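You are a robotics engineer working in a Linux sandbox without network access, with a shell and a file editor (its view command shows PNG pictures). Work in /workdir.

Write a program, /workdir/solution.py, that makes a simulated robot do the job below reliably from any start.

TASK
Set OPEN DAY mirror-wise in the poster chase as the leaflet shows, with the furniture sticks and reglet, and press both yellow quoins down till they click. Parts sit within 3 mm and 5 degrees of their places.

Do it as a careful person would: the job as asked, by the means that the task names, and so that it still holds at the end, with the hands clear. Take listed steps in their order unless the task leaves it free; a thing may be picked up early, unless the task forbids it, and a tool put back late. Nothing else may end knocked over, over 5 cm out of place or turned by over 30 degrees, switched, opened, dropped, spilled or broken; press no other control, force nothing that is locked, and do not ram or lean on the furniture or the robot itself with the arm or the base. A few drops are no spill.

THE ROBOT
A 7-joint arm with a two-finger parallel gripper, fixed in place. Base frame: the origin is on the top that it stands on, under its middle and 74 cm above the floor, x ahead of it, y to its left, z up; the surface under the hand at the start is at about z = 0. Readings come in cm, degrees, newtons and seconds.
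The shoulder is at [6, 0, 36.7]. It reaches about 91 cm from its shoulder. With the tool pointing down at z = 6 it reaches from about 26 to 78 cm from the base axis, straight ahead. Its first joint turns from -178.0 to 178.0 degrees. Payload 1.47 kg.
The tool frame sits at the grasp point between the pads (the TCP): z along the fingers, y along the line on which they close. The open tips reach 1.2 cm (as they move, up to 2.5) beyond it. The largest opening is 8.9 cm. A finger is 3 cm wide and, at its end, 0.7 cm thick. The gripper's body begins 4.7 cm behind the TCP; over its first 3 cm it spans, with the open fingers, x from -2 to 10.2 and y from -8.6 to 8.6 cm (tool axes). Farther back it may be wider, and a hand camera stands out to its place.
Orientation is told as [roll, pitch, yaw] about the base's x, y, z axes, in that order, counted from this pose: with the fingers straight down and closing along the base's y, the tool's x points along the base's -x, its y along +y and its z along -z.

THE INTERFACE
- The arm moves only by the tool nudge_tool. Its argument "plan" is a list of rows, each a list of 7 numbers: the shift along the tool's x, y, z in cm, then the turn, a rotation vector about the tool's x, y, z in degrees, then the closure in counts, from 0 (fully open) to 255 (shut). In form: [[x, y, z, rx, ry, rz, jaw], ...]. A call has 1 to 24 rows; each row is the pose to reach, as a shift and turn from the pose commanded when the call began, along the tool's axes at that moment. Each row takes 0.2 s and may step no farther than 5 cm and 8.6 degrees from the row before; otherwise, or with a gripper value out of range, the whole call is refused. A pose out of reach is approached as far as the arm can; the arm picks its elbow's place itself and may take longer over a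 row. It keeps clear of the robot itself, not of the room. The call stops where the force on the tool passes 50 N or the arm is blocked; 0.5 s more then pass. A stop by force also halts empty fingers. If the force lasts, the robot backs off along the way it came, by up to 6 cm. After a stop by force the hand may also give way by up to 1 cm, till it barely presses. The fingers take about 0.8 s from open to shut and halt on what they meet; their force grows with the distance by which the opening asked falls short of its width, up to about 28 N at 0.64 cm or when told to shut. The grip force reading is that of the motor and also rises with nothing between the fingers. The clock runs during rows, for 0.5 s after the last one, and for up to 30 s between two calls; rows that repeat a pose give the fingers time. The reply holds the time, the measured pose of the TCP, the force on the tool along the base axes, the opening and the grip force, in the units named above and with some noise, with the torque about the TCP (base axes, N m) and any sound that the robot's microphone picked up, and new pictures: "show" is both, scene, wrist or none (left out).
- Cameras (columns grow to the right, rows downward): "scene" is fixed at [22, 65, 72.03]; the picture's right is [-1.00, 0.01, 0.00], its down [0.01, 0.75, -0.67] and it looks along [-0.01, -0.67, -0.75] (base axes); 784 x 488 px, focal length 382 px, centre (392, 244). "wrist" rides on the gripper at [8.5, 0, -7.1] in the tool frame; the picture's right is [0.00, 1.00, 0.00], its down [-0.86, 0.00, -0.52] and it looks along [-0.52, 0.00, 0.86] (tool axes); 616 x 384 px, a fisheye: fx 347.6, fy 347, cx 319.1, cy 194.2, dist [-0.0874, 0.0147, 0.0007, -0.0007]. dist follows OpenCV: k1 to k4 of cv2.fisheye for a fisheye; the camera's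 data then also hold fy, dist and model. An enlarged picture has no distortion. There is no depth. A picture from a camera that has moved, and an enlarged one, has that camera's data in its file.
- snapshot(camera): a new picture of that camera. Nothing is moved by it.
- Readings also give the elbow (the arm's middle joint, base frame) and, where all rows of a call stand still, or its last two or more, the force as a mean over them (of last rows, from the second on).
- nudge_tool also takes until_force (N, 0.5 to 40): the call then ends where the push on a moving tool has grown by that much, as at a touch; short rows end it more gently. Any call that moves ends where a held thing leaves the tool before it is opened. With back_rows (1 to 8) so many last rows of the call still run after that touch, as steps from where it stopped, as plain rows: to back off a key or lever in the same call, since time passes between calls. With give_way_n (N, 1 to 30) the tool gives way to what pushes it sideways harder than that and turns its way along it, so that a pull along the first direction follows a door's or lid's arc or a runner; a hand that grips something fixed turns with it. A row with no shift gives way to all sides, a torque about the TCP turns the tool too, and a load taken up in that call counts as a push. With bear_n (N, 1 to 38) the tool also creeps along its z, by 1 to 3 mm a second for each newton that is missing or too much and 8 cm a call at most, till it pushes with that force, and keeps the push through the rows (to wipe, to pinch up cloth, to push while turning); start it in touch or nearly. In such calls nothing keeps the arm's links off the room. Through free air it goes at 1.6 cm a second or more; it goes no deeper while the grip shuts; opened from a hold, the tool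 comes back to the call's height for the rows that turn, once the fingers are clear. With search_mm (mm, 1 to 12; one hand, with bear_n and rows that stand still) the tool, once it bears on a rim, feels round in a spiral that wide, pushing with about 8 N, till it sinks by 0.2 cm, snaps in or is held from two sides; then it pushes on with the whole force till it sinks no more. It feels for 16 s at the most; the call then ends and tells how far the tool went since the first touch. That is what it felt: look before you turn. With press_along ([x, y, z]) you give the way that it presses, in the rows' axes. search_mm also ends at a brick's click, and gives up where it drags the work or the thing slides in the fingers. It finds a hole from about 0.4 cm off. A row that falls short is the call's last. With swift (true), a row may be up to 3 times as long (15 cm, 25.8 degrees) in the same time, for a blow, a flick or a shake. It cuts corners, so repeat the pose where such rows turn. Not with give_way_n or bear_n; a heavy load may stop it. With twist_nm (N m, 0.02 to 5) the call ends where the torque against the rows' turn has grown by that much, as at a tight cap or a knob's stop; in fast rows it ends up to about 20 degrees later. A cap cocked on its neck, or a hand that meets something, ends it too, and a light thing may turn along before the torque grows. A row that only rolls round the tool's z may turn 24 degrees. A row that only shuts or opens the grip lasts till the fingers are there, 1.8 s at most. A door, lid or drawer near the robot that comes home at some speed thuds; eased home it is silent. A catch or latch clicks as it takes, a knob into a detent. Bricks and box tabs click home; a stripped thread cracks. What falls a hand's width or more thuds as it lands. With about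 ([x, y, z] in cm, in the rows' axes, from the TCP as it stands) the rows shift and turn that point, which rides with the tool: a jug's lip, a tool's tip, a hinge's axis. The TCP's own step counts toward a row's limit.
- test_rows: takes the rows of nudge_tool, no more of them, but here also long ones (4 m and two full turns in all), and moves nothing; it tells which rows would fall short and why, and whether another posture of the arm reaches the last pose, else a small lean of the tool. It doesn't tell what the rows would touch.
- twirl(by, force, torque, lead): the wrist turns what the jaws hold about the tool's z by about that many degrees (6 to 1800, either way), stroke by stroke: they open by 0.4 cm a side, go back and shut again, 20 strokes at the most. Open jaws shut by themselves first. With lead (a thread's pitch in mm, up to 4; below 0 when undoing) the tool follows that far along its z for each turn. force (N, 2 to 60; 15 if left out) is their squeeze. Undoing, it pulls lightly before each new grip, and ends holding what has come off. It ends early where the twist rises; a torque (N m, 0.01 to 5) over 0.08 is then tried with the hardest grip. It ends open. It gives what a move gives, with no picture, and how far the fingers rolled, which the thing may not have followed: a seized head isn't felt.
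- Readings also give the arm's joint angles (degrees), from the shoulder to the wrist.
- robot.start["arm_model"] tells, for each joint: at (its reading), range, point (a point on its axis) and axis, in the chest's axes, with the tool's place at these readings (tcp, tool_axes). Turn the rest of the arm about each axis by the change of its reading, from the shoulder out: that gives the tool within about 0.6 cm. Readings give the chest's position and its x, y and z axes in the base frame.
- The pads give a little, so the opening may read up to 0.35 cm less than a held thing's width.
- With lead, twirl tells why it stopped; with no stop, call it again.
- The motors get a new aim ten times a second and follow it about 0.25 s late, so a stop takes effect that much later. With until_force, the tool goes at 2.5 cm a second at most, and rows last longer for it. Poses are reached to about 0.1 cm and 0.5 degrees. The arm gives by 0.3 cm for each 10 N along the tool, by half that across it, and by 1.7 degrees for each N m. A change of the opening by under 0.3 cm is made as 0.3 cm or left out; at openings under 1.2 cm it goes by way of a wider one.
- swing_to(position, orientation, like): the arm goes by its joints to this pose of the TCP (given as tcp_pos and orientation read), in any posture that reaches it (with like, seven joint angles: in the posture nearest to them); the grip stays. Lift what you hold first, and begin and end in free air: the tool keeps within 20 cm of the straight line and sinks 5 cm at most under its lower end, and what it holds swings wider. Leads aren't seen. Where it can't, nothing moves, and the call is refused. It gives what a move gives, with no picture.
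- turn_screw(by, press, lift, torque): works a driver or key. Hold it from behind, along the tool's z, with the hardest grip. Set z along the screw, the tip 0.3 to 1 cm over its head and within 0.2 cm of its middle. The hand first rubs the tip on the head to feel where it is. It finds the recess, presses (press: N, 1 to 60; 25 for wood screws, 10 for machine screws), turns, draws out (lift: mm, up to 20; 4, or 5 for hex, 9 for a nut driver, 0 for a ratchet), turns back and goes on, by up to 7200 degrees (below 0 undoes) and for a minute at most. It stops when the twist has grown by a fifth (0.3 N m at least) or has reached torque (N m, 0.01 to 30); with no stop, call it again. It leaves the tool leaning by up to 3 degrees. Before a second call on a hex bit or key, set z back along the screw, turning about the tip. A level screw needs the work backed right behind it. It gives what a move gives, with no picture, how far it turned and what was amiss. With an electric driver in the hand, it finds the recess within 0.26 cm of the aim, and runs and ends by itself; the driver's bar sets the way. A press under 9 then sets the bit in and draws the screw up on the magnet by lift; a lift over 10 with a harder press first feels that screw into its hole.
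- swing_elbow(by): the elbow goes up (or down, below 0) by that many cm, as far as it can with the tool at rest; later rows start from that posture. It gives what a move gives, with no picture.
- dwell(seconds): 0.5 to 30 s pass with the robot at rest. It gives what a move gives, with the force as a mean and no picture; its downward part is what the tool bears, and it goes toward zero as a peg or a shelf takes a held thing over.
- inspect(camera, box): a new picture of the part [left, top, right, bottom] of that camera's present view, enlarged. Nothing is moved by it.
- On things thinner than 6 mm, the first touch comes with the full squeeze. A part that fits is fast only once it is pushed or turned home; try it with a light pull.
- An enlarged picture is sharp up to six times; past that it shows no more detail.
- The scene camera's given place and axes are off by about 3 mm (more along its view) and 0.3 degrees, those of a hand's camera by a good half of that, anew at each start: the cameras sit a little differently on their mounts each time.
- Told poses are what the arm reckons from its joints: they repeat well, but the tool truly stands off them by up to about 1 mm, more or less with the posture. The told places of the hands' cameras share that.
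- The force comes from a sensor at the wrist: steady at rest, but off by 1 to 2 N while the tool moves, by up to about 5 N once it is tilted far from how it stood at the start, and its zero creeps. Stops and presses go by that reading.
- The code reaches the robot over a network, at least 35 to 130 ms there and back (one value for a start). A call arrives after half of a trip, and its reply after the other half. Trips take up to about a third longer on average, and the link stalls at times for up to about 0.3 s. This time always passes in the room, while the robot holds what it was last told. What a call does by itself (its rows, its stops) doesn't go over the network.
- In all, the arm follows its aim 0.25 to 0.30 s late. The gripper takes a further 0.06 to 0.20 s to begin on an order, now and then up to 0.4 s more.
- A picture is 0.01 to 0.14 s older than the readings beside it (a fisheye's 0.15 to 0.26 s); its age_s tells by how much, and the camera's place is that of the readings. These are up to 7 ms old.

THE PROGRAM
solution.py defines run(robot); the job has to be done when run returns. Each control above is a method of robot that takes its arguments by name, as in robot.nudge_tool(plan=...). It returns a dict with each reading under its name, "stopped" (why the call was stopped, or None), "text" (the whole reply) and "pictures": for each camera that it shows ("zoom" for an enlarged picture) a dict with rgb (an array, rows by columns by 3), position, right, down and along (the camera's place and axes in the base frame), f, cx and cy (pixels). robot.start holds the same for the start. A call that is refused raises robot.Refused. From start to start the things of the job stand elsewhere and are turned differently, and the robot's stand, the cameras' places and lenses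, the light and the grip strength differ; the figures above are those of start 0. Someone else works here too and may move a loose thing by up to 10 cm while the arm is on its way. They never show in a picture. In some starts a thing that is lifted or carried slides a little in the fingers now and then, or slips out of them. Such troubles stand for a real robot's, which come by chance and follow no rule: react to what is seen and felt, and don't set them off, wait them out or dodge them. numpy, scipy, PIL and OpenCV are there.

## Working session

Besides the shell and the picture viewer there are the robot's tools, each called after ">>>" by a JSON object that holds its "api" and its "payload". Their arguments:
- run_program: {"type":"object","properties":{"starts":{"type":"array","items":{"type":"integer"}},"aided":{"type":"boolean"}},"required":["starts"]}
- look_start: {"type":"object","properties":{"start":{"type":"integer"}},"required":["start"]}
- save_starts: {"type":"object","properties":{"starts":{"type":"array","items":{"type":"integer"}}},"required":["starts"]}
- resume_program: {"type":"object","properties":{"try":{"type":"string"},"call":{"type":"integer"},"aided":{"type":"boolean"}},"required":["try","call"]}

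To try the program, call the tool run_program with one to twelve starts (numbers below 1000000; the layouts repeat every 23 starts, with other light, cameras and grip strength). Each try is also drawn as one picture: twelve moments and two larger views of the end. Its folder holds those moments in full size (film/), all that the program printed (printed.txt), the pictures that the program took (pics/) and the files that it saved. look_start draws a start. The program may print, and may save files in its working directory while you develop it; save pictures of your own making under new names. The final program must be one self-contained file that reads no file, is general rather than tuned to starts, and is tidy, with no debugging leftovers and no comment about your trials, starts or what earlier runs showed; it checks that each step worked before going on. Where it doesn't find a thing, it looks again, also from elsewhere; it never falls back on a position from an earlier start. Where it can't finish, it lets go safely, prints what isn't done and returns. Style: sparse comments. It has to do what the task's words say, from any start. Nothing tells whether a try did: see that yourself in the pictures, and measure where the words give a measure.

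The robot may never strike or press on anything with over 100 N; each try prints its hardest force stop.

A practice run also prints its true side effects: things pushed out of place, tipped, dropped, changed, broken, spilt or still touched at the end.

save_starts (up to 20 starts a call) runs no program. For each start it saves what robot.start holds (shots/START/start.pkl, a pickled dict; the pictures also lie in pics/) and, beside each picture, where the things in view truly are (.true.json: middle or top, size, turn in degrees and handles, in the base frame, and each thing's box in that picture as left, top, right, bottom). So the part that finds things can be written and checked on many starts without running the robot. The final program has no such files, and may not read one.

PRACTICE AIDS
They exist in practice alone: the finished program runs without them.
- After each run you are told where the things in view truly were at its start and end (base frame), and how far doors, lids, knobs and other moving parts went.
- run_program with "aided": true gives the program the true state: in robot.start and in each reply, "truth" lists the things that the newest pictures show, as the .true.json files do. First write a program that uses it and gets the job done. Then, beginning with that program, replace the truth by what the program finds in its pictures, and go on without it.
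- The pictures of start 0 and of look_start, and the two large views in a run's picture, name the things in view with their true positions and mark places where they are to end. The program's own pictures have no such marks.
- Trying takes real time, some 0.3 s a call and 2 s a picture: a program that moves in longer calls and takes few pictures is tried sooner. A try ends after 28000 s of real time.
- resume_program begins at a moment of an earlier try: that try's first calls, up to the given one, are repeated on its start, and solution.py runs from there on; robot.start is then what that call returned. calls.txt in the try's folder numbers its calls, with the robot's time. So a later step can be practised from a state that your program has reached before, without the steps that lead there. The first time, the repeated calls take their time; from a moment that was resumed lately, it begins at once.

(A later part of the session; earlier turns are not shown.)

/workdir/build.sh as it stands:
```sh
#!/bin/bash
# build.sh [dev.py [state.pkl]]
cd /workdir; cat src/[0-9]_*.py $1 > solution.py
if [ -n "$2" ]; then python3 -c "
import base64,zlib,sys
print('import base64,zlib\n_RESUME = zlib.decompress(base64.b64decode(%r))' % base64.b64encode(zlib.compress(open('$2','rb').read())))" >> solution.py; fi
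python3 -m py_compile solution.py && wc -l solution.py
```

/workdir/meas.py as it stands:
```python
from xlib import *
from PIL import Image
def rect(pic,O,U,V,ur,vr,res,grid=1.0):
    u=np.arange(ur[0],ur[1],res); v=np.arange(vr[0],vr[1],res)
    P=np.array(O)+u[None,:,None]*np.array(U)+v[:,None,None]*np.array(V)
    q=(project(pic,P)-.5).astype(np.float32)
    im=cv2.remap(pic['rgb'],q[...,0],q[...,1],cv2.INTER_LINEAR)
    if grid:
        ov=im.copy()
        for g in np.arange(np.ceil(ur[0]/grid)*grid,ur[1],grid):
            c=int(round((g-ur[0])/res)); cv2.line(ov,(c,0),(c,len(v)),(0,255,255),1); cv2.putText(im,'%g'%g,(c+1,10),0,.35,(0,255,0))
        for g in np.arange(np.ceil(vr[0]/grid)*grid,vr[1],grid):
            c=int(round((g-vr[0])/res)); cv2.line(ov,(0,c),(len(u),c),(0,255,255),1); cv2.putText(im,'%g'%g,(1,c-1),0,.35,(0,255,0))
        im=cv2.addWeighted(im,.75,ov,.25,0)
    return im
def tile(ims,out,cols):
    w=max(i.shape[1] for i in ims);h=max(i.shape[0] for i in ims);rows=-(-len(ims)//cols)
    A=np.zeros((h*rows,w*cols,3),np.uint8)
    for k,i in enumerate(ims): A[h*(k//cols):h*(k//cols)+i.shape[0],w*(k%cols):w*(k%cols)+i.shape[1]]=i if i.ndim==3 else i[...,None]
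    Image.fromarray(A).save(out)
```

```bash
cd /workdir && sed -n 1,330p src/5_job.py
```

```text
PATIENCE = 36


class Compositor:
    def __init__(self, robot):
        self.arm = Arm(robot)
        self.bench = self.held = self.grasp = self.jammed = self.attempt = None
        self.calibrated = self.disturbed = False
        self.tolerance = 0.24

    def held_box(self):
        return Box(inv(self.grasp), self.held.shape.size / 2) if self.held else None

    def swing(self, goal):
        """One leg of a way. If the hand meets something, it goes back and keeps away from there from then on."""
        arm, start = self.arm, (self.arm.aim, self.arm.joints)
        try:
            return arm.swing(goal)
        except Trouble as trouble:
            if 'left the tool' not in str(trouble):
                self.bench.fixtures += [Box(arm.pose @ box.pose, box.half + 1) for box in HAND_BODY]
                arm.follow(*start)
            raise

    def travel(self, goal):
        refused = []
        for _ in range(4):
            way = Router(self.arm, self.bench.obstacles(), self.held_box()).route(goal, refused)
            stuck = next((pose for pose in way if not self.swing(pose)), None)
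            if stuck is None:
                return
            if stuck is goal:
                return self.arm.follow(goal, self.arm.links.inverse(goal))
            refused.append(stuck)
        raise Trouble('the arm finds no way')

    def vantages(self, target, distance, unlike=None):
        """Hand poses from which the camera sees target, from another side than the view unlike, the handiest first."""
        arm, links = self.arm, self.arm.links
        points, wanted, options = self.bench.obstacles(), np.r_[ring(target, 3), ring(target, 7)], []
        eye = apply(inv(arm.lens.hand), arm.lens.eye)
        sight = apply(turn('y', -22), [0, 0, distance])
        for away, lean in itertools.product(range(-135, 136, 45), (10, -15, -33, 30, 45)):
            hand = shift(*target[:2], 1) @ pointing(links.azimuth(target) + away, lean) @ shift(*-(eye + sight))
            joints = links.inverse(hand)
            if joints is not None and clearance(points, hand, WIDE, self.held_box(), links.spheres(joints)) > 1.5:
                hidden = np.any([box.hides(apply(hand, eye), wanted) for box in self.bench.fixtures], 0)
                change = norm(untwist(inv(arm.aim) @ hand)[3:])
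                sameness = max(0, 11 - norm(apply(hand, eye) - unlike.eye)) if unlike else 0
                cost = 6 * hidden.mean() + strain(joints) + change / 150 + abs(lean - 15) / 60 + sameness
                options.append((cost, hand))
        return [hand for _, hand in sorted(options, key=lambda option: option[0])]

    def look_at(self, target, radius, distance, unlike=None):
        for hand in self.vantages(target, distance, unlike)[:4]:
            try:
                self.travel(hand)
            except Trouble:
                continue
            self.arm.grip(WIDE)
            return self.arm.zoom(ring(target, radius))
        raise Trouble('a place on the table cannot be seen')

    def panorama(self, height):
        """Wide pictures of the whole table, taken from above everything on it."""
        arm = self.arm

        def station(azimuth, radius, lean):
            return shift(*arm.links.shoulder[:2]) @ turn('z', azimuth) @ shift(radius, 0, height) @ pointing(0, lean)

        azimuth = arm.links.azimuth(arm.aim[:, 3])
        if self.bench:
            self.travel(station(azimuth, 38, 8))
        else:
            arm.move(raised(arm.aim, height + 2 - arm.aim[2, 3]))
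            if not any(arm.swing(station(azimuth, radius, 8)) for radius in (38, 46, 30)):
                arm.move(station(azimuth, 38, 8))
        arm.grip(WIDE)
        side, views = -1 if azimuth < 0 else 1, []
        near, far = [(a, 36, 8) for a in (70, 35, 0, -35, -70)], [(a, 44, 45) for a in (-54, -18, 18, 54)]
        for goal, radius, lean in near + far:
            arc = np.linspace(azimuth, side * goal, 2 + int(abs(side * goal - azimuth) / 20))[1:]
            if not arm.swing(station(arc[-1], radius, lean)):
                arm.move(*[station(a, radius, lean) for a in arc])
            views.append(arm.snapshot())
            azimuth = side * goal
        return views

    def survey(self, height=40.0):
        views = self.panorama(height)
        brightness = balance_colours(self.arm.camera, views)
        leaflet = find_leaflet(views)
        fixtures = ROBOT_STAND + ([] if leaflet is None else leaflet_boxes(leaflet))
        table = TableMap(views, brightness, fixtures)
        fits = [fit(views, chase_outline, pose, reaches=(1.2, 0.6, 0.3), screens=fixtures + chase_walls(pose))
                for pose in chase_guesses(views, Grid((0, -75), (90, 75), RIM, 0.3), fixtures)]
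        if not fits:
            raise Trouble('the chase is not in sight')
        chase = max(fits, key=lambda result: result[1])[0]
        known = fixtures + [Box(chase, np.array([*OUTER, RIM]))]
        spots = patches(table.grid, table.warm & ~table.near(known[1:], 0.5))
        fixtures += table.strangers(known) + ([] if leaflet is None else table.backdrop(leaflet))
        earlier, self.bench = self.bench, Bench(table, fixtures, chase)
        if self.calibrated:
            self.bench.chase, self.bench.placed, self.bench.last_seen = earlier.chase, earlier.placed, earlier.last_seen
            self.bench.loose = [part for part in earlier.loose if earlier.in_chase(part.pose[:3, 3], 2.0)]
        else:
            self.measure_chase()
        self.explore(spots)

    def over_chase(self, height, turned=0.0):
        middle = self.bench.chase[:2, 3]
        return shift(*middle, height) @ pointing(self.arm.links.azimuth(middle) + turned)

    def view_chase(self, height, turned=0.0):
        self.travel(self.over_chase(height, turned))
        self.arm.grip(WIDE)
        return self.arm.zoom(Box(self.bench.chase, np.array([*OUTER, RIM])).grown(1.0).skin(4.0))

    def measure_chase(self):
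        """Feels the chase's floor for the true level, then calibrates the camera on the chase."""
        arm, bench = self.arm, self.bench
        touch = self.over_chase(FLOOR + tip_reach(0))
        self.travel(raised(touch, 4))
        arm.grip(0)
        arm.feel(raised(touch, 0.8))
        felt = arm.feel(raised(touch, -0.7), 3.0, 0.08)
        level = arm.pose[2, 3] - touch[2, 3]
        arm.move(raised(touch, 4))
        if felt and abs(level) < 0.6:
            arm.set_level(level)
        views = [self.view_chase(height, turned) for height, turned in ((14, -115), (14, 0), (14, 115), (28, 0))]
        bench.chase, share = calibrate(arm.camera, views, raised(bench.chase, -bench.chase[2, 3]))
        self.calibrated = share > 0.35
        if not self.calibrated:
            arm.camera.mount = np.eye(4)
            raise Trouble('the chase is not where it seemed to be')

    def find_chase(self, turned=0.0):
        """Looks at the chase, and for it if it has been moved; returns the picture."""
        bench, view = self.bench, self.view_chase(15, turned)
        if bench.track_chase(view):
            return view
        self.travel(self.over_chase(32, turned))
        wide = self.arm.snapshot()
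        poses = chase_guesses([wide], Grid.around(bench.chase[:3, 3], 32, RIM, 0.3), bench.fixtures)
        if any(bench.track_chase(wide, guess=pose) for pose in poses):
            view = self.view_chase(15, turned)
            if bench.track_chase(view, guess=bench.chase):
                return view
        raise Trouble('the chase is not to be seen')

    def explore(self, spots):
        """Looks closely at the spots that no known part explains, till the forme's parts are all found."""
        bench, eye = self.bench, self.arm.aim[:3, 3]
        while True:
            spots = [spot for spot in spots if all(part.box().distance(spot) > 0.3 for part in bench.parts())
                     and all(box.distance(spot) > 1 for box in bench.fixtures)]
            spots.sort(key=lambda spot: norm(spot - eye) + 200 * bench.out_of_the_way(spot))
            if not spots or bench.out_of_the_way(spots[0]) and not bench.lacking():
                break
            eye = spots.pop(0)
            with suppress(Trouble):
                self.look_round(eye)
        bench.unknown += spots

    def look_round(self, place):
        self.bench.observe(self.look_at(place, 16, 36), place, 17)

    def study(self, shape, spot, radius):
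        """Looks for one part near a spot, however it may lie."""
        first = self.look_at(spot, shape.radius + radius, 26)
        views = first, self.look_at(spot, shape.radius + radius, 26, first)
        score, part = self.bench.locate(views, shape, spot, radius)
        if score > SURE:
            self.bench.loose.append(part)
            self.bench.unknown = [spot for spot in self.bench.unknown if part.box().distance(spot) > 1.5]

    def search(self, shape):
        """The looks in which a lost part may turn up, the likeliest first."""
        if shape in self.bench.last_seen:
            place = self.bench.last_seen[shape]
            yield functools.partial(self.study, shape, place, 9)
            for spot in [place, *sorted(ring(place, 9)[::3], key=norm)]:
                yield functools.partial(self.look_round, spot)
            yield functools.partial(self.study, shape, self.bench.chase[:3, 3], 11)
        for _ in range(2):
            for spot in sorted(self.bench.unknown, key=lambda spot: norm(spot - self.arm.aim[:3, 3]))[:5]:
                yield functools.partial(self.study, shape, spot, 4 + shape.radius / 2)
            yield self.survey

    def find(self, shape):
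        looks = self.search(shape)
        while not self.bench.candidates(shape):
            look = next(looks, None)
            if look is None:
                raise Trouble(f'no loose {shape.name} is to be seen')
            with suppress(Trouble):
                look()

    def sight(self, part):
        """Measures a loose part from where the hand is, if enough of it shows from there."""
        bench, place = self.bench, part.pose[:3, 3]
        view = self.arm.zoom(np.r_[ring(place, part.shape.radius + 2.5), part.box().corners()])
        if bench.shown(view, part) < 0.45:
            return
        if bench.lies_flat(part) and part.pose[2, 3] < 4:
            hidden_glyph = part.shape.glyph and tilt(part.pose) > 45
            seen = bench.identify(view, place, 1.5, [part.shape] if hidden_glyph else bench.kin(part.shape), part)
        else:
            score, shape, pose = judge(view, part.shape, part.pose, bench.screens(place, part),
                                       spread=(0.3, 0.3, 0.1, 2, 2, 3))
            seen = bench.settled(Part(shape, pose), part) if score > 0.55 else None
        if seen and seen.twin and seen.twin.shape is part.shape:
            seen = seen.twin
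        if not seen or seen.shape is not part.shape:
            bench.forget(part)
            bench.loose += [seen] if seen and bench.has_room(seen) else []
            raise Trouble(f'the {part.shape.name} is not where it was')
        part.pose = min((seen.pose @ alike for alike in part.shape.alike), key=lambda pose: norm(pose - part.pose))
        part.twin = seen.twin

    def reach_for(self, part, slot):
        """Brings the open fingers just over the part, planning anew after each look at it."""
        arm, transfer = self.arm, Planner(self.arm, self.bench, part, slot).plan()
        for _ in range(4):
            self.attempt = transfer.pick
            self.travel(hover_over(transfer.pick))
            arm.grip(max(transfer.opening, 5.5))
            for close in (False, True):
                self.sight(part)
                earlier, transfer = transfer, Planner(arm, self.bench, part, slot).revise(transfer)
                if norm(untwist(inv(earlier.pick) @ transfer.pick) / (2, 2, 2, 10, 10, 10)) > 1:
                    break
                arm.jaw = jaw_counts(transfer.opening if close else max(transfer.opening, 5.5))
                arm.move(raised(transfer.pick, 3.0))
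            else:
                return transfer
        raise Trouble(f'the {part.shape.name} does not stay in one place')

    def pick(self, part, slot):
        arm, transfer = self.arm, self.reach_for(part, slot)
        self.bench.forget(part)
        blocked = arm.feel(transfer.pick, 6.0, 0.4) > 0.25
        if not blocked:
            arm.grip(0)
        if blocked or not -0.55 < arm.opening - transfer.width < 0.8:
            arm.grip(transfer.opening)
            arm.move(raised(transfer.pick, 3.5), hover_over(transfer.pick))
            raise Trouble(f'the fingers did not get hold of the {part.shape.name}')
        self.held, self.grasp, self.attempt, self.bench.failed = part, transfer.grasp, None, []
        self.lift(transfer.pick, max(1.5, CARRY - part.box().corners()[:, 2].min()))
        return transfer

    def lift(self, hand, height):
        """Lifts the held part and, as far as there is room, takes it away from the table's edge."""
        arm, router = self.arm, Router(self.arm, self.bench.obstacles(), self.held_box())
        low, high = raised(hand, 0.7 * height), raised(hand, height)
        inland = (shift(*share * self.bench.table.inward(hand[:3, 3], INLAND)) @ high for share in (1.0, 0.5))
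        arm.move(low, next((goal for goal in inland if router.open_way(low, goal)), high), step=1.6)

    def slide(self, part):
        """Presses the shut fingertips on a part and draws it to where it can be taken."""
        arm, before = self.arm, part.pose
        hand, way = Planner(arm, self.bench, part).sliding()
        self.attempt = hand
        arm.grip(0)
        self.travel(drawn_back(hand))
        self.sight(part)
        if apart(part.pose, before) > 0.4:
            return
        self.bench.forget(part)
        touched = not arm.feel(raised(hand, 0.7)) and arm.feel(raised(hand, -0.55), 3.0, 0.1)
        if touched:
            arm.feel(raised(arm.aim, -0.13), 25.0)
            arm.feel(shift(*way) @ arm.aim, 25.0)
        arm.move(raised(arm.aim, 0.7), drawn_back(arm.aim), step=2.0)
        if not touched:
            raise Trouble(f'the fingertips did not find the {part.shape.name}')
        self.bench.failed.append(hand)
        self.attempt = None
        self.look_round(before[:3, 3] + way)

    def release(self, opening):
        part = self.held
        part.pose = self.bench.flattened(part.shape, self.arm.aim @ inv(self.grasp))
        part.twin = self.held = None
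        self.bench.loose.append(part)
        self.arm.grip(opening)
        top = part.box().corners()[:, 2].max()
        self.arm.move(raised(self.arm.aim, max(4.0, top + 4.5 - self.arm.aim[2, 3])), step=1.5)

    def put_down(self, target, width, leeway=0.7):
        arm, hand = self.arm, target @ self.grasp
        self.travel(raised(hand, CARRY))
        left = arm.feel(raised(hand, 0.7), 5.0, 0.35)
        left += 0.7 if left else arm.feel(raised(hand, 0.03), 4.0, 0.15)
        if not left and target[2, 3] > 3:
            arm.feel(raised(hand, -0.5), 2.5, 0.06)
        if left > leeway:
            arm.move(raised(hand, CARRY))
            self.bench.unknown.append(target[:3, 3])
            raise Trouble(f'the {self.held.shape.name} met something on its way down')
        self.release(width + 1.1)

    def check_grasp(self):
        """Measures how the held part sits between the fingers."""
        arm, shape = self.arm, self.held.shape
        pose = arm.pose @ inv(self.grasp)
        view = arm.zoom(Box(pose, shape.size / 2 + 0.8).skin(1.0))
        top = inv(self.grasp)[2, 3] - shape.size[2] / 2
        shade = [] if shape.glyph else [Box.between((-1.3, -0.8, top - 0.01), (1.3, 0.8, top), arm.pose)]
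        fitted = functools.partial(judge, view, shape, screens=shade, shown=0.25, axes=arm.pose)
        score, _, pose = fitted(pose, spread=(0.3, 0.1, 0.15, 0.1, 0.3, 0.3))
        slides = [arm.pose @ shift(x, 0, z + 2) @ turn('y', pitch) @ shift(z=-2) @ inv(self.grasp) for x, z, pitch in
                  ((0, 0, 0), (0.7, 0, 0), (-0.7, 0, 0), (0, 0.5, 0), (0, 0, 8), (0, 0, -8))]
        slid = max((fitted(start, spread=(0.5, 0.1, 0.3, 0.1, 5, 0.3)) for start in slides), key=lambda t: t[0])
        if slid[0] > score + 0.06:
            score, _, pose = slid
        if score < (0.45 if shape.kind == 'quoin' else 0.58):
            raise Trouble(f'the {shape.name} does not sit in the fingers as it should')
        self.grasp = inv(pose) @ arm.pose

    def insert(self, slot):
        """Lowers the held part into the chase a little short of its place, against its left neighbour."""
        arm, bench, shape = self.arm, self.bench, slot.shape
        snug = slot.narrow and shape.size[0] > 15
        aside = 0.0 if shape.kind == 'quoin' else 0.4
        height = 1.38 if slot.narrow else 0.25 if shape.kind == 'quoin' else 0.1
```

```bash
cd /workdir && sed -n 330,600p src/5_job.py; cat dev.py inj.py inj2.py; cat t_loc.py
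```

```text
        def hand(x, y, z, pitch=-3.0 * snug):
            return slot.pose(bench.chase) @ shift(x, y, z) @ turn('y', pitch) @ self.grasp

        self.travel(hand(aside, -slot.gap, CARRY - FLOOR))
        held = Box(arm.pose @ inv(self.grasp), shape.size / 2 + 0.3)
        if not bench.track_chase(arm.snapshot(), [held]):
            raise Trouble('the chase is not where it was')
        self.check_grasp()
        arm.move(hand(aside, -slot.gap, 3.0))
        left = arm.feel(hand(aside, -slot.gap, height), 5.0, 0.25)
        if left > (1.0 if shape.kind == 'quoin' else 0.15 if slot.narrow else 0.5):
            arm.move(hand(aside, -slot.gap, CARRY - FLOOR))
            raise Trouble(f'the {slot.title} met something on its way down')
        if shape.kind != 'quoin':
            height += left + 0.08 * (left > 0)
            x = -0.08 + arm.feel(hand(-0.08, -slot.gap, height), 3.5, 0.08)
            if snug:
                arm.feel(hand(x + 0.07, -slot.gap, height, 0.0), 4.0, 0.1)
            if slot.narrow:
                arm.feel(hand(x + 0.07, -0.08, height, 0.0), 3.5, 0.1)
        self.release(shape.size[1] + 0.45)

    def inspect(self, part, slot):
        """Measures a part in the chase from above; returns its offset from its place, in the slot's axes."""
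        arm, place, radius = self.arm, part.pose[:3, 3], part.shape.radius
        sides = [shift(*place[:2], 9 + radius) @ pointing(heading_of(arm.aim) + turned) @ shift(radius - 7)
                 for turned in (0, 180, 90, -90)]
        self.travel(min(sides, key=lambda hand: arm.links.inverse(hand) is None))
        arm.grip(WIDE)
        pose = self.bench.measure(arm.zoom(ring(place, radius + 1.0)), part)
        if pose is None:
            self.bench.forget(part)
            raise Trouble(f'the {slot.title} is not where it was put')
        part.pose = pose
        if not slot.nearly_holds(self.bench.chase, part):
            raise Trouble(f'the {slot.title} is not near its place')
        return slot.offset(self.bench.chase, pose)

    def handiest(self, pose):
        """Of the two hand poses that put the fingers in the same place, the easier one."""
        def cost(hand):
            joints = self.arm.links.inverse(hand)
            if joints is None:
                return np.inf
            return strain(joints) + abs(joints[6] - self.arm.joints[6]) / 60

        return min((pose, pose @ turn('z', 180)), key=cost)

    def push(self, part, slot, sideways):
        """Pushes a part home along the slot's y, or sideways to the left; False if the fingers have no room."""
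        arm, shape = self.arm, part.shape
        x, y, _, _, _, yaw = slot.offset(self.bench.chase, part.pose)
        length, width, height = shape.size
        slant = abs(np.sin(np.radians(yaw)))
        if sideways:
            beside = 0.0 if shape.kind == 'letter' else -0.45 if slot.narrow else -0.9
            opening, heading, tips = 0.0, 90, 1.55 if shape.kind == 'letter' else 0.95
            end = np.array([length / 2 + FINGER - 0.1, beside])
            start = end + (max(x, 0) + 0.45 + 1.5 * slant, 0)
        elif slot.narrow:
            # One finger goes between the stick and the wall, the other outside the chase.
            opening, heading, tips = 4.2, 0, 1.0
            wall = width / 2 + (1.4 if slot.yaw else 1.5)
            end = np.array([0, -width / 2 - opening / 2 - FINGER + 0.12])
            start = np.array([0, (y - width / 2 - wall) / 2 - opening / 2 - FINGER / 2])
        elif shape.kind == 'letter':
            opening, heading, tips = 0.0, 0, 1.7
            end = np.array([max(0.0, 1.75 - length / 2), -width / 2 - FINGER + 0.1])
            start = end + (0, y - 0.4 - 1.5 * slant)
        else:
            opening, heading, tips = 6.0, 90, 0.22
            end = np.array([0, -width / 2 - FINGER_HALF_WIDTH + 0.12])
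            start = end + (0, y - 0.5 - 4 * slant)
        frame = slot.pose(self.bench.chase) @ shift(z=tips - height / 2 + tip_reach(opening))
        begin = self.handiest(frame @ shift(*start) @ pointing(heading))
        finish = frame @ shift(*end - start) @ inv(frame) @ begin
        self.travel(raised(begin, 4.0 - tips))
        arm.grip(opening)
        blocked = arm.feel(begin, 5.0, 0.3) > 0.3
        if not blocked:
            arm.feel(finish, 6.0, 0.15)
            arm.move(shift(*0.35 * unit((begin - finish)[:3, 3])) @ arm.pose)
            part.pose = slot.pose(self.bench.chase) @ (shift(0, y) if sideways else shift(x, 0))
        arm.move(raised(arm.aim, 4))
        return not blocked

    def hemmed_in(self, slot):
        return any(later in self.bench.placed for later in FORME[FORME.index(slot) + 1:])

    def push_home(self, part, slot):
        """Pushes till the part is seen at home; what is left after a push each way is the camera's error."""
        slack = {False: 0.1, True: 0.12}
        for _ in range(6):
            x, y, _, _, _, yaw = self.inspect(part, slot)
            sideways = bool(y > -slack[False] and abs(yaw) < 2.5)
            if sideways and (x < slack[True] or slot.yaw):
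                return
            slack[sideways] += 0.08
            if not self.push(part, slot, sideways):
                if self.hemmed_in(slot):
                    return
                break
        raise Jammed(f'the {slot.title} does not go home')

    def press(self, part, slot):
        """Presses a quoin down, harder each time, till it clicks."""
        arm = self.arm
        self.inspect(part, slot)
        seat = self.handiest(slot.pose(self.bench.chase) @ shift(z=part.shape.top + tip_reach(0)) @ pointing(0))
        arm.grip(0)
        self.travel(raised(seat, 2.6))
        level = arm.feel(seat, 4.0, 0.25) < 1.1
        for force in (16, 25, 33, 40):
            if level and not arm.clicked:
                arm.feel(raised(seat, -2.0), force, 0.1)
        arm.move(raised(seat, 4))
        if not arm.clicked:
            raise Jammed(f'the {slot.title} has not clicked')

    def misplaced(self, tolerance):
        """The slots whose parts look out of place from two sides, with the pose seen, if any."""
        bench, suspects = self.bench, {slot: None for slot in self.bench.placed if slot.shape.kind != 'quoin'}
        for turned in (-45, 60):
            view = self.find_chase(turned) if suspects else None
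            for slot in list(suspects):
                pose = suspects[slot] = bench.measure(view, bench.placed[slot])
                if pose is None:
                    shaded = not slot.shape.glyph and self.hemmed_in(slot)
                    fine = shaded or bench.shown(view, bench.placed[slot]) < 0.5
                else:
                    x, y, _, _, _, yaw = slot.offset(bench.chase, pose)
                    fine = np.hypot(x, y) < tolerance and abs(yaw) < 4
                if fine:
                    del suspects[slot]
        return suspects

    def review(self):
        """Takes up again what has shifted in the forme since it was placed."""
        bench, suspects = self.bench, self.misplaced(self.tolerance)
        self.disturbed = False
        self.tolerance = self.tolerance + 0.05 if suspects else 0.24
        for slot, pose in suspects.items():
            part = bench.placed.pop(slot)
            bench.forget(part)
            if pose is not None:
                bench.loose.append(Part(part.shape, pose))

    def transfer(self, part, slot=None):
        try:
            transfer = self.pick(part, slot)
        except Cramped:
            return self.slide(part)
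        if transfer.target is None:
            self.grasp, self.arm.clicked = inv(transfer.alike) @ self.grasp, False
            self.insert(slot)
        else:
            self.put_down(transfer.target, transfer.width)

    def open_slots(self):
        return [slot for slot in FORME if not self.bench or slot not in self.bench.placed]

    def seat(self, part, slot):
        try:
            (self.press if part.shape.kind == 'quoin' else self.push_home)(part, slot)
        except Jammed:
            self.jammed = slot
            self.bench.forget(part)
            self.study(part.shape, part.pose[:3, 3], 2)
            raise
        part.pose, self.bench.placed[slot] = slot.pose(self.bench.chase), part
        self.bench.loose.remove(part)
        self.disturbed |= slot.title in ('letter D', 'side stick')

    def advance(self):
        """Does the next thing that the forme needs."""
        bench, jammed, self.jammed = self.bench, self.jammed, None
        for slot, part in itertools.product(self.open_slots()[::-1], bench.loose):
            if slot is not jammed and slot.nearly_holds(bench.chase, part):
                return self.seat(part, slot)
        slot = self.open_slots()[0]
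        for part in bench.loose:
            if part.shape is not slot.shape and bench.in_chase(part.pose[:3, 3], 2.0):
                return self.transfer(part)
        parts = bench.candidates(slot.shape)
        if not parts:
            return self.find(slot.shape)
        self.transfer(min(parts, key=lambda part: apart(part.pose, bench.chase) + 50 * bool(part.twin)), slot)

    def free_hand(self):
        """Sets down whatever is still in the fingers."""
        arm, part = self.arm, self.held
        arm.settle()
        if part is None:
            return
        part.pose = arm.pose @ inv(self.grasp)
        if arm.opening < 0.25:
            self.held = None
            self.bench.forget(part)
            return
        target = Planner(arm, self.bench, part).destination(self.grasp, arm.opening + 0.1, part.pose)
        if target is None:
            raise Trouble('there is no free place on the table')
        self.put_down(target, arm.opening + 0.1, CARRY)

    def recover(self):
        """Frees the hand and looks at the place where something went wrong."""
        place, part = self.arm.pose[:3, 3], self.held
        if self.attempt is not None:
            self.bench.failed.append(self.attempt)
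            place, self.attempt = self.attempt[:3, 3], None
        self.free_hand()
        if self.bench.in_chase(place, 8.0):
            self.disturbed = len(self.open_slots()) > 1
            with suppress(Trouble):
                self.find_chase()
        if part and part not in self.bench.loose:
            self.study(part.shape, place, 9)
        self.look_round(place)
        for shape in self.bench.lost_in_chase():
            self.study(shape, self.bench.chase[:3, 3], 11)

    def next_step(self, amiss):
        if not self.calibrated:
            return self.survey
        if amiss or self.held:
            return self.recover
        return self.review if self.disturbed and not self.bench.littered() else self.advance

    def work(self):
        steps, amiss = collections.Counter(), False
        while self.open_slots() and max(steps.values(), default=0) < PATIENCE:
            steps[self.open_slots()[0]] += 1
            step = self.next_step(amiss)
            try:
                step()
                amiss = False
            except (Trouble, self.arm.robot.Refused) as trouble:
                print(f'{trouble}; looking again')
                amiss = step != self.recover

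    def finish(self):
        """Lets go, moves the hand clear and tells what is not done."""
        arm, undone = self.arm, self.open_slots()
        with suppress(Trouble):
            self.free_hand()
        with suppress(Trouble):
            if self.held:
                arm.feel(raised(arm.aim, -arm.aim[2, 3]))
                self.release(arm.opening + 1.0)
        if self.calibrated:
            try:
                undone += self.misplaced(0.33)
            except Trouble as trouble:
                print(f'the forme could not be checked: {trouble}')
        with suppress(Trouble):
            arm.move(raised(arm.aim, max(0.0, 24 - arm.aim[2, 3])))
        print('not done: ' + ', '.join(slot.title for slot in undone) if undone else 'OPEN DAY is set and locked')


def run(robot):
    compositor = Compositor(robot)
    try:
        compositor.work()
    finally:
        compositor.finish()


# ---------------- dev hooks
import pickle, time, traceback, functools
np.set_printoptions(suppress=True, precision=2, linewidth=200)
_LOG = open('log.txt', 'w'); _T0 = time.time(); _S = {'clock': 0, 'n': 0, 'depth': 0, 'views': [], 'troubles': 0}
_MAXT = 6
def log(*a): print('%6.0f/%4.0f #%d' % (_S['clock'], time.time() - _T0, _S['n']), '  ' * _S['depth'], *a, file=_LOG, flush=True)
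def _d(x):
    if isinstance(x, np.ndarray) and x.shape == (4, 4):
        if x[2, 2] < -0.2:
            hd = heading_of(x); r = inv(pointing(hd))[:3, :3] @ x[:3, :3]
            return f'H({x[0,3]:.2f},{x[1,3]:.2f},{x[2,3]:.2f} h{hd:.1f} l{np.degrees(np.arctan2(r[0,2],r[0,0])):.1f} r{np.degrees(np.arcsin(x[2,1])):.1f})'
        return f'P({x[0,3]:.2f},{x[1,3]:.2f},{x[2,3]:.2f} y{bearing(x[:,0]):.1f} t{tilt(x):.1f})'
    if isinstance(x, Part): return x.shape.name + _d(x.pose)
    if isinstance(x, Shape): return x.name
    if isinstance(x, Slot): return x.title
    if isinstance(x, Transfer): return f'T[{_d(x.pick)} o{x.opening:.1f} -> {_d(x.target)} c{x.cost:.1f}]'
    if isinstance(x, View): return 'view%s' % getattr(x, 'no', '')
    if isinstance(x, (float, np.floating)): return '%.2f' % x
    if isinstance(x, (list, tuple)): return '[' + ' '.join(map(_d, x[:3])) + (' ..%d' % len(x) if len(x) > 3 else '') + ']'
    if isinstance(x, dict): return _d(list(x.items()))
    if isinstance(x, Box) or callable(x): return '.'
    return str(x)[:90]
def _wrap(cls, name, pre=True, args=slice(None)):
    f = getattr(cls, name) if cls else globals()[name]
    @functools.wraps(f)
    def g(*a, **k):
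        head = name + ' ' + ' '.join(map(_d, (a[1:] if cls else a)[args]))
        if pre: log(head)
        _S['depth'] += 1
        try: r = f(*a, **k)
        except Trouble as e:
            if not hasattr(e, 'seen'):
                e.seen = 1; log('!! TROUBLE', e)
            if name in ('advance', 'recover', 'review'):
                _S['troubles'] += 1; _dump(a[0], 'trouble%d.pkl' % _S['n'])
                if _S['troubles'] > _MAXT: raise SystemError('too many troubles')
            raise
        finally: _S['depth'] -= 1
        if name in ('advance', 'recover', 'review'):
            _dump(a[0], 'state%d.pkl' % _S['n']); _S['troubles'] *= len(a[0].bench.placed) <= _S.get('most', 0); _S['most'] = max(_S.get('most', 0), len(a[0].bench.placed))
        if r is not None or not pre: log(name if pre else head, '=>', _d(r))
        return r
    if cls: setattr(cls, name, g)
    else: globals()[name] = g
def _dump(c, fn):
    b = c.bench
    if b: pickle.dump(dict(chase=b.chase, fixtures=[(x.pose, x.half) for x in b.fixtures], loose=[(p.shape.name, p.pose) for p in b.loose], placed=[(p.shape.name, p.pose) for p in b.placed.values()], slots=[FORME.index(q) for q in b.placed], unknown=b.unknown, top=(b.table.top.pose, b.table.top.half), aim=c.arm.aim, joints=c.arm.reply['joint angles'], opening=c.arm.opening, mount=c.arm.camera.mount, gains=c.arm.camera.gains, jaw=c.arm.jaw, level=c.arm.camera.level, ndone=len(b.placed), links=c.arm.links.__dict__, lens=(dict(c.arm.lens.picture, rgb=c.arm.lens.picture['rgb'][..., :0]), c.arm.lens.hand)), open(fn, 'wb'))
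for _n in [n for n in vars(Compositor) if not n.startswith('_') and n not in ('held_box', 'search', 'over_chase', 'vantages', 'open_slots', 'handiest', 'work', 'travel', 'find', 'swing', 'hemmed_in', 'next_step', 'seat')]: _wrap(Compositor, _n)
_wrap(Bench, 'observe'); _wrap(Bench, 'locate'); _wrap(Bench, 'measure', False); _wrap(None, 'recognise', False, slice(0, 2)); _wrap(None, 'calibrate', False, slice(0, 0))
_fit = fit
def fit(views, edges_from, pose, *a, **k):
    r = _fit(views, edges_from, pose, *a, **k)
    if edges_from is chase_outline: log('fit', untwist(inv(pose) @ r[0]), '%.2f' % r[1])
    return r
_judge = judge; _J = []
def judge(view, shape, pose, *a, **k):
    r = _judge(view, shape, pose, *a, **k)
    if 'axes' in k:
        _J.append((r[0], r[2], pose))
        if len(_J) == 7:
            b = max(_J[1:], key=lambda t: t[0]); log('inhand', _d(view), *['%.2f %s' % (t[0], untwist(inv(_J[0][2]) @ t[1])) for t in (_J[0], b)]); _J.clear()
    return r
_vi = View.__init__
def _vinit(s, picture, camera, hand, opening):
    _vi(s, picture, camera, hand, opening); s.no = len(_S['views'])
    d = dict(picture); d['rgb'] = cv2.imencode('.jpg', d['rgb'], [1, 97, cv2.IMWRITE_JPEG_SAMPLING_FACTOR, cv2.IMWRITE_JPEG_SAMPLING_FACTOR_444])[1]
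    _S['views'].append(dict(d, hand=hand, opening=opening, mount=camera.mount, gains=camera.gains, level=camera.level))
View.__init__ = _vinit
_KEYS = {'text', 'elbow', 'wrist_force', 'clock', 'gripper_width', 'grip_force', 'joint angles', 'chest axes', 'arm_model', 'orientation', 'chest position', 'stopped', 'ft_torque', 'mean force', 'tcp_pos', 'pictures'}
class _Spy:
    def __init__(s, r): s.r = r; s.start = r.start; s.Refused = r.Refused
    def __getattr__(s, n):
        def f(**k):
            _S['n'] += 1
            try: r = getattr(s.r, n)(**k)
            except s.Refused as e: log('REFUSED', n, e); raise
            _S['clock'] = r.get('clock', _S['clock'])
            if n == 'test_rows':
                if r.get('would fall short'): log('test_rows', r['text'][:300].replace('\n', ' '))
            elif 'tcp_pos' in r:
                a, b, c = r['orientation']
                extra = {q: v for q, v in r.items() if q not in _KEYS and not q.startswith('stopped') and not q.startswith('joints allow')}
                log('.', n[:5], len(k.get('plan', ())), k.get('until_force', ''), _d(shift(*r['tcp_pos']) @ turn('z', c) @ turn('y', b) @ turn('x', a) @ turn('y', 180)), 'w', r['gripper_width'], 'F', r['wrist_force'], [int(j) for j in r['joint angles']], (r['stopped'] or '').replace('the force on the tool changed by as much as was asked; the commanded pose now lies on the row\'s line, as far along as the tool got', 'F')[:200], extra or '')
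            return r
        return f
_run = run; _ci = Compositor.__init__
def _cinit(s, robot): _ci(s, robot); _S['c'] = s
Compositor.__init__ = _cinit
def _top(d, grid):
    if 'top' in d: return Box(*d['top'])
    c, sz, a = cv2.minAreaRect(grid.points[d['inland'] > 0][:, :2].astype(np.float32)); return Box(shift(*c) @ turn('z', a), np.r_[sz, 0] / 2)
_RESUME = None
def _resume(robot):
    d = pickle.loads(_RESUME); c = Compositor.__new__(Compositor); _S['c'] = c
    a = Arm.__new__(Arm); a.robot = robot; a.clicked = False; a.camera = Camera(); a.camera.mount, a.camera.gains, a.camera.level = d['mount'], d['gains'], d['level']
    a.read(robot.dwell(seconds=0.5)); a.aim, a.jaw = d['aim'], d['jaw']
    a.links = Linkage.__new__(Linkage); a.links.__dict__ = d['links']; a.lens = View(dict(d['lens'][0], rgb=np.zeros(d['lens'][0]['rgb'].shape[:2] + (3,), np.uint8)), a.camera, d['lens'][1], WIDE)
    Arm.__new__ = lambda *x: a; Arm.__init__ = lambda *x: None; _ci(c, robot)
    t = TableMap.__new__(TableMap); t.grid = Grid((-30, -100), (110, 100), 1.0, 0.4); t.top = _top(d, t.grid)
    b = c.bench = Bench(t, [Box(*x) for x in d['fixtures']], d['chase'])
    b.loose = [Part(SHAPES[n], p) for n, p in d['loose']]; b.placed = {FORME[i]: Part(SHAPES[n], p) for i, (n, p) in zip(d.get('slots', range(13)), d['placed'])}; b.unknown = d['unknown']
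    c.calibrated = True
    try: _experiment(c) if '_experiment' in globals() else c.work()
    finally: c.finish()
def run(robot):
    try: (_resume if _RESUME else _run)(_Spy(robot))
    except SystemError as e: print(e)
    except BaseException: print(traceback.format_exc()[-700:])
    pickle.dump(_S['views'], open('views.pkl', 'wb')); _dump(_S['c'], 'bench.pkl')
    print('done %d/13, clock %.0f, real %.0f, calls %d' % (13 - len(_S['c'].open_slots()), _S['clock'], time.time() - _T0, _S['n']))
_MAXT = 10
_ins = Compositor.insert; _dropped = set(); _rng = []
def _insert(s, slot):
    if not _rng: _rng.append(np.random.default_rng(int(abs(s.bench.chase[:2, 3].round()) @ (100, 1)) + _SEED))
    r = _rng[0]
    if slot.title not in _dropped:
        _dropped.add(slot.title)
        p, u, v, a = r.random(), *r.uniform(-9, 9, 2), r.uniform(-35, 35)
        if p < _P:
            c = s.bench.chase
            hand = c @ shift(u, v, CARRY + slot.shape.size[2] / 2) @ turn('z', slot.yaw + a) @ s.grasp
            if s.arm.links.inverse(hand) is not None:
                s.travel(hand); log('FAKE DROP', slot.title, '%.1f %.1f %.0f' % (u, v, a)); print('FAKE DROP', slot.title, '%.1f %.1f %.0f #%d' % (u, v, a, _S['n']))
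                s.arm.grip(s.arm.opening + 0.8); s.arm.move(raised(hand, 3)); s.arm.grip(0)
                raise Trouble('left the tool')
    return _ins(s, slot)
Compositor.insert = _insert
_SEED, _P = 0, 0.33
_MAXT = 10
_cg = Compositor.check_grasp; _ins = Compositor.insert; _dropped = set(); _rng = []
def _insert(s, slot):
    _S['slot'] = slot
    return _ins(s, slot)
def _check(s):
    _cg(s); slot = _S['slot']
    if not _rng: _rng.append(np.random.default_rng(int(abs(s.bench.chase[:2, 3].round()) @ (100, 1)) + _SEED))
    r = _rng[0]
    if slot.title not in _dropped:
        _dropped.add(slot.title)
        p, u, v, h = r.random(), *r.uniform(-0.5, 0.5, 2), r.uniform(2.5, 4)
        if p < (0.85 if FORME.index(slot) > 8 else _P):
            aside = 0.0 if slot.shape.kind == 'quoin' else 0.4
            hand = slot.pose(s.bench.chase) @ shift(aside + u, v - slot.gap, h) @ turn('y', -3.0 * (slot.title == 'side stick')) @ s.grasp
            s.arm.move(hand); log('FAKE DROP', slot.title, '%.1f %.1f %.1f' % (u, v, h)); print('FAKE DROP', slot.title, '#%d' % _S['n'])
            s.arm.grip(s.arm.opening + 0.8); s.arm.move(raised(hand, 3)); s.arm.grip(0)
            raise Trouble('x')
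Compositor.insert = _insert; Compositor.check_grasp = _check
_SEED, _P = 0, 0.35
# all first locates after a drop in the given runs, with the present code
exec(open('off.py').read().split("if __name")[0])
import re
def d(p): return '%s(%.2f,%.2f,%.2f y%.0f t%.0f)'%(p.shape.name,*p.pose[:3,3],bearing(p.pose[:,0]),tilt(p.pose))
old=colour_channel; MODE=sys.argv[1]
def colour_channel(rgb,name):
    if name=='pure yellow': return {'pure':lambda:np.maximum(old(rgb,'yellow')-1.6*np.maximum(old(rgb,'red'),0),0)*1.5,'clip':lambda:np.maximum(old(rgb,'yellow'),.2),'old':lambda:old(rgb,'yellow')}[MODE]()
    return old(rgb,name)
_o=outline
def outline(shape,eye): return [('pure '+n if n=='yellow' else n,*r) for n,*r in _o(shape,eye)]
for r in sorted(sum([glob.glob(f'runs/{p}*') for p in sys.argv[3:]],[])):
    L=open(r+'/log.txt').read(); V=None; seen=collections.Counter()
    for m in re.finditer(r'#(\d+) +locate \[view(\d+) view(\d+)\] (.*?) \[(.*?)\] (\S+)\n.*?locate => (.*)',L):
        seen[m[4]]+=1
        if not re.search(sys.argv[2],m[4]) or seen[m[4]]>(1 if '025_start18' not in r else 6): continue
        V=V or views(r[5:]); n=int(m[1])
        fs=[(int(re.search(r'(\d+).pkl',f)[1]),f) for f in glob.glob(r+'/[st]*[0-9].pkl')]
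        b=load(r[5:],max(f for f in fs if f[0]<n)[1].split('/')[-1]).bench
        vs=V[int(m[2])],V[int(m[3])]
        s,p=b.locate(vs,SHAPES[m[4]],np.array(m[5].split(),float),float(m[6]))
        print(r[5:],n,m[7],'| %.2f'%s,p and (d(p),['%.2f'%novelty(v,p,b.parts()) for v in vs]),flush=True)
```

```bash
cd /workdir && cat off.py && ./build.sh && ls runs/030_start2 runs/030_start17 runs/030_start55 runs/028_start48 | grep -v "state\|trouble" && time OMP_NUM_THREADS=1 timeout 550 python3 -u t_loc.py old 'stick|quoin' 028_start48 030_start2 030_start17 030_start55
```

```text
# offline helpers: load(run) -> Compositor with saved bench, views
import pickle,time,json,glob,sys
exec(''.join(open(f).read() for f in sorted(glob.glob('/workdir/src/[0-9]_*.py'))))
sys.path.insert(0,'/workdir')
from meas import tile
np.set_printoptions(suppress=True,precision=2,linewidth=170)
def rundir(r): return sorted(glob.glob(f'/workdir/runs/{r}*'))[0]
def views(r):
    out=[]
    for d in pickle.load(open(rundir(r)+'/views.pkl','rb')):
        d['rgb']=cv2.imdecode(d['rgb'],1); cam=Camera(); cam.mount,cam.gains,cam.level=d['mount'],d['gains'],d.get('level',0)
        out.append(View(d,cam,d['hand'],d['opening']))
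    return out
def _top(d, grid):
    if 'top' in d: return Box(*d['top'])
    c, sz, a = cv2.minAreaRect(grid.points[d['inland'] > 0][:, :2].astype(np.float32)); return Box(shift(*c) @ turn('z', a), np.r_[sz, 0] / 2)
def load(r,fn='bench.pkl'):
    class R:
        start=pickle.load(open('/workdir/shots/0/start.pkl','rb')); Refused=KeyError
        def test_rows(plan): return {}
    c=Compositor(R); d=pickle.load(open(rundir(r)+'/'+fn,'rb'))
    t=TableMap.__new__(TableMap); t.grid=Grid((-30,-100),(110,100),1.0,0.4); t.top=_top(d,t.grid)
    b=c.bench=Bench(t,[Box(*x) for x in d['fixtures']],d['chase'])
    b.loose=[Part(SHAPES[n],p) for n,p in d['loose']]; b.placed={FORME[i]:Part(SHAPES[n],p) for i,(n,p) in zip(d.get('slots',range(13)),d['placed'])}; b.unknown=d['unknown']
    c.arm.aim=c.arm.pose=d['aim']; c.arm.joints=np.array(d['joints']); c.arm.links.__dict__=d['links']; c.arm.opening=d['opening']
    return c
def draw(v,sh,pose,im=None,col=(0,255,0)):
    im=v.picture['rgb'].copy() if im is None else im
    for _,pts,_,_ in (outline(sh,apply(inv(pose),v.eye)) if sh else chase_outline(apply(inv(pose),v.eye))):
        for q in v.project(apply(pose,pts)): cv2.circle(im,tuple(((q-.5)*16).astype(int)),16,col,-1,shift=4)
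    return im
if __name__=='__main__':
    V=views(sys.argv[1]); sc=float(sys.argv[2])
    tile([cv2.resize(V[int(i)].picture['rgb'],None,fx=sc,fy=sc,interpolation=cv2.INTER_AREA) for i in sys.argv[3:]],'/workdir/my/a.png',min(len(sys.argv)-3,int(3/sc)))
2151 solution.py
runs/028_start48:
bench.pkl
calls.txt
film.png
log.txt
printed.txt
solution.py
views.pkl

runs/030_start17:
bench.pkl
calls.txt
film.png
log.txt
printed.txt
solution.py
views.pkl

runs/030_start2:
bench.pkl
calls.txt
film.png
log.txt
printed.txt
solution.py
views.pkl

runs/030_start55:
bench.pkl
calls.txt
film.png
log.txt
printed.txt
solution.py
views.pkl
028_start48 484 [0.78 long stickP(34.30,-15.64,1.92 y-135.6 t5.0)] | 0.79 ('long stick(34.37,-15.28,1.20 y43 t0)', ['0.86', '0.56'])
030_start17 68 [0.97 short stickP(37.98,28.93,1.20 y45.2 t0.0)] | 0.95 ('short stick(37.97,28.93,1.20 y45 t0)', ['0.95', '0.89'])
030_start17 701 [0.84 long stickP(28.83,27.53,1.36 y134.7 t9.6)] | 0.84 ('long stick(28.82,27.53,1.41 y135 t10)', ['0.85', '0.37'])
030_start2 164 [0.93 short stickP(36.41,-24.33,1.20 y134.8 t0.0)] | 0.93 ('short stick(36.40,-24.33,1.20 y135 t0)', ['0.92', '0.85'])
030_start55 70 [0.98 short stickP(43.50,4.32,1.20 y89.8 t0.0)] | 0.97 ('short stick(43.50,4.32,1.20 y90 t0)', ['0.92', '0.89'])
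real	0m50.949s
user	0m49.924s
sys	0m0.648s
```

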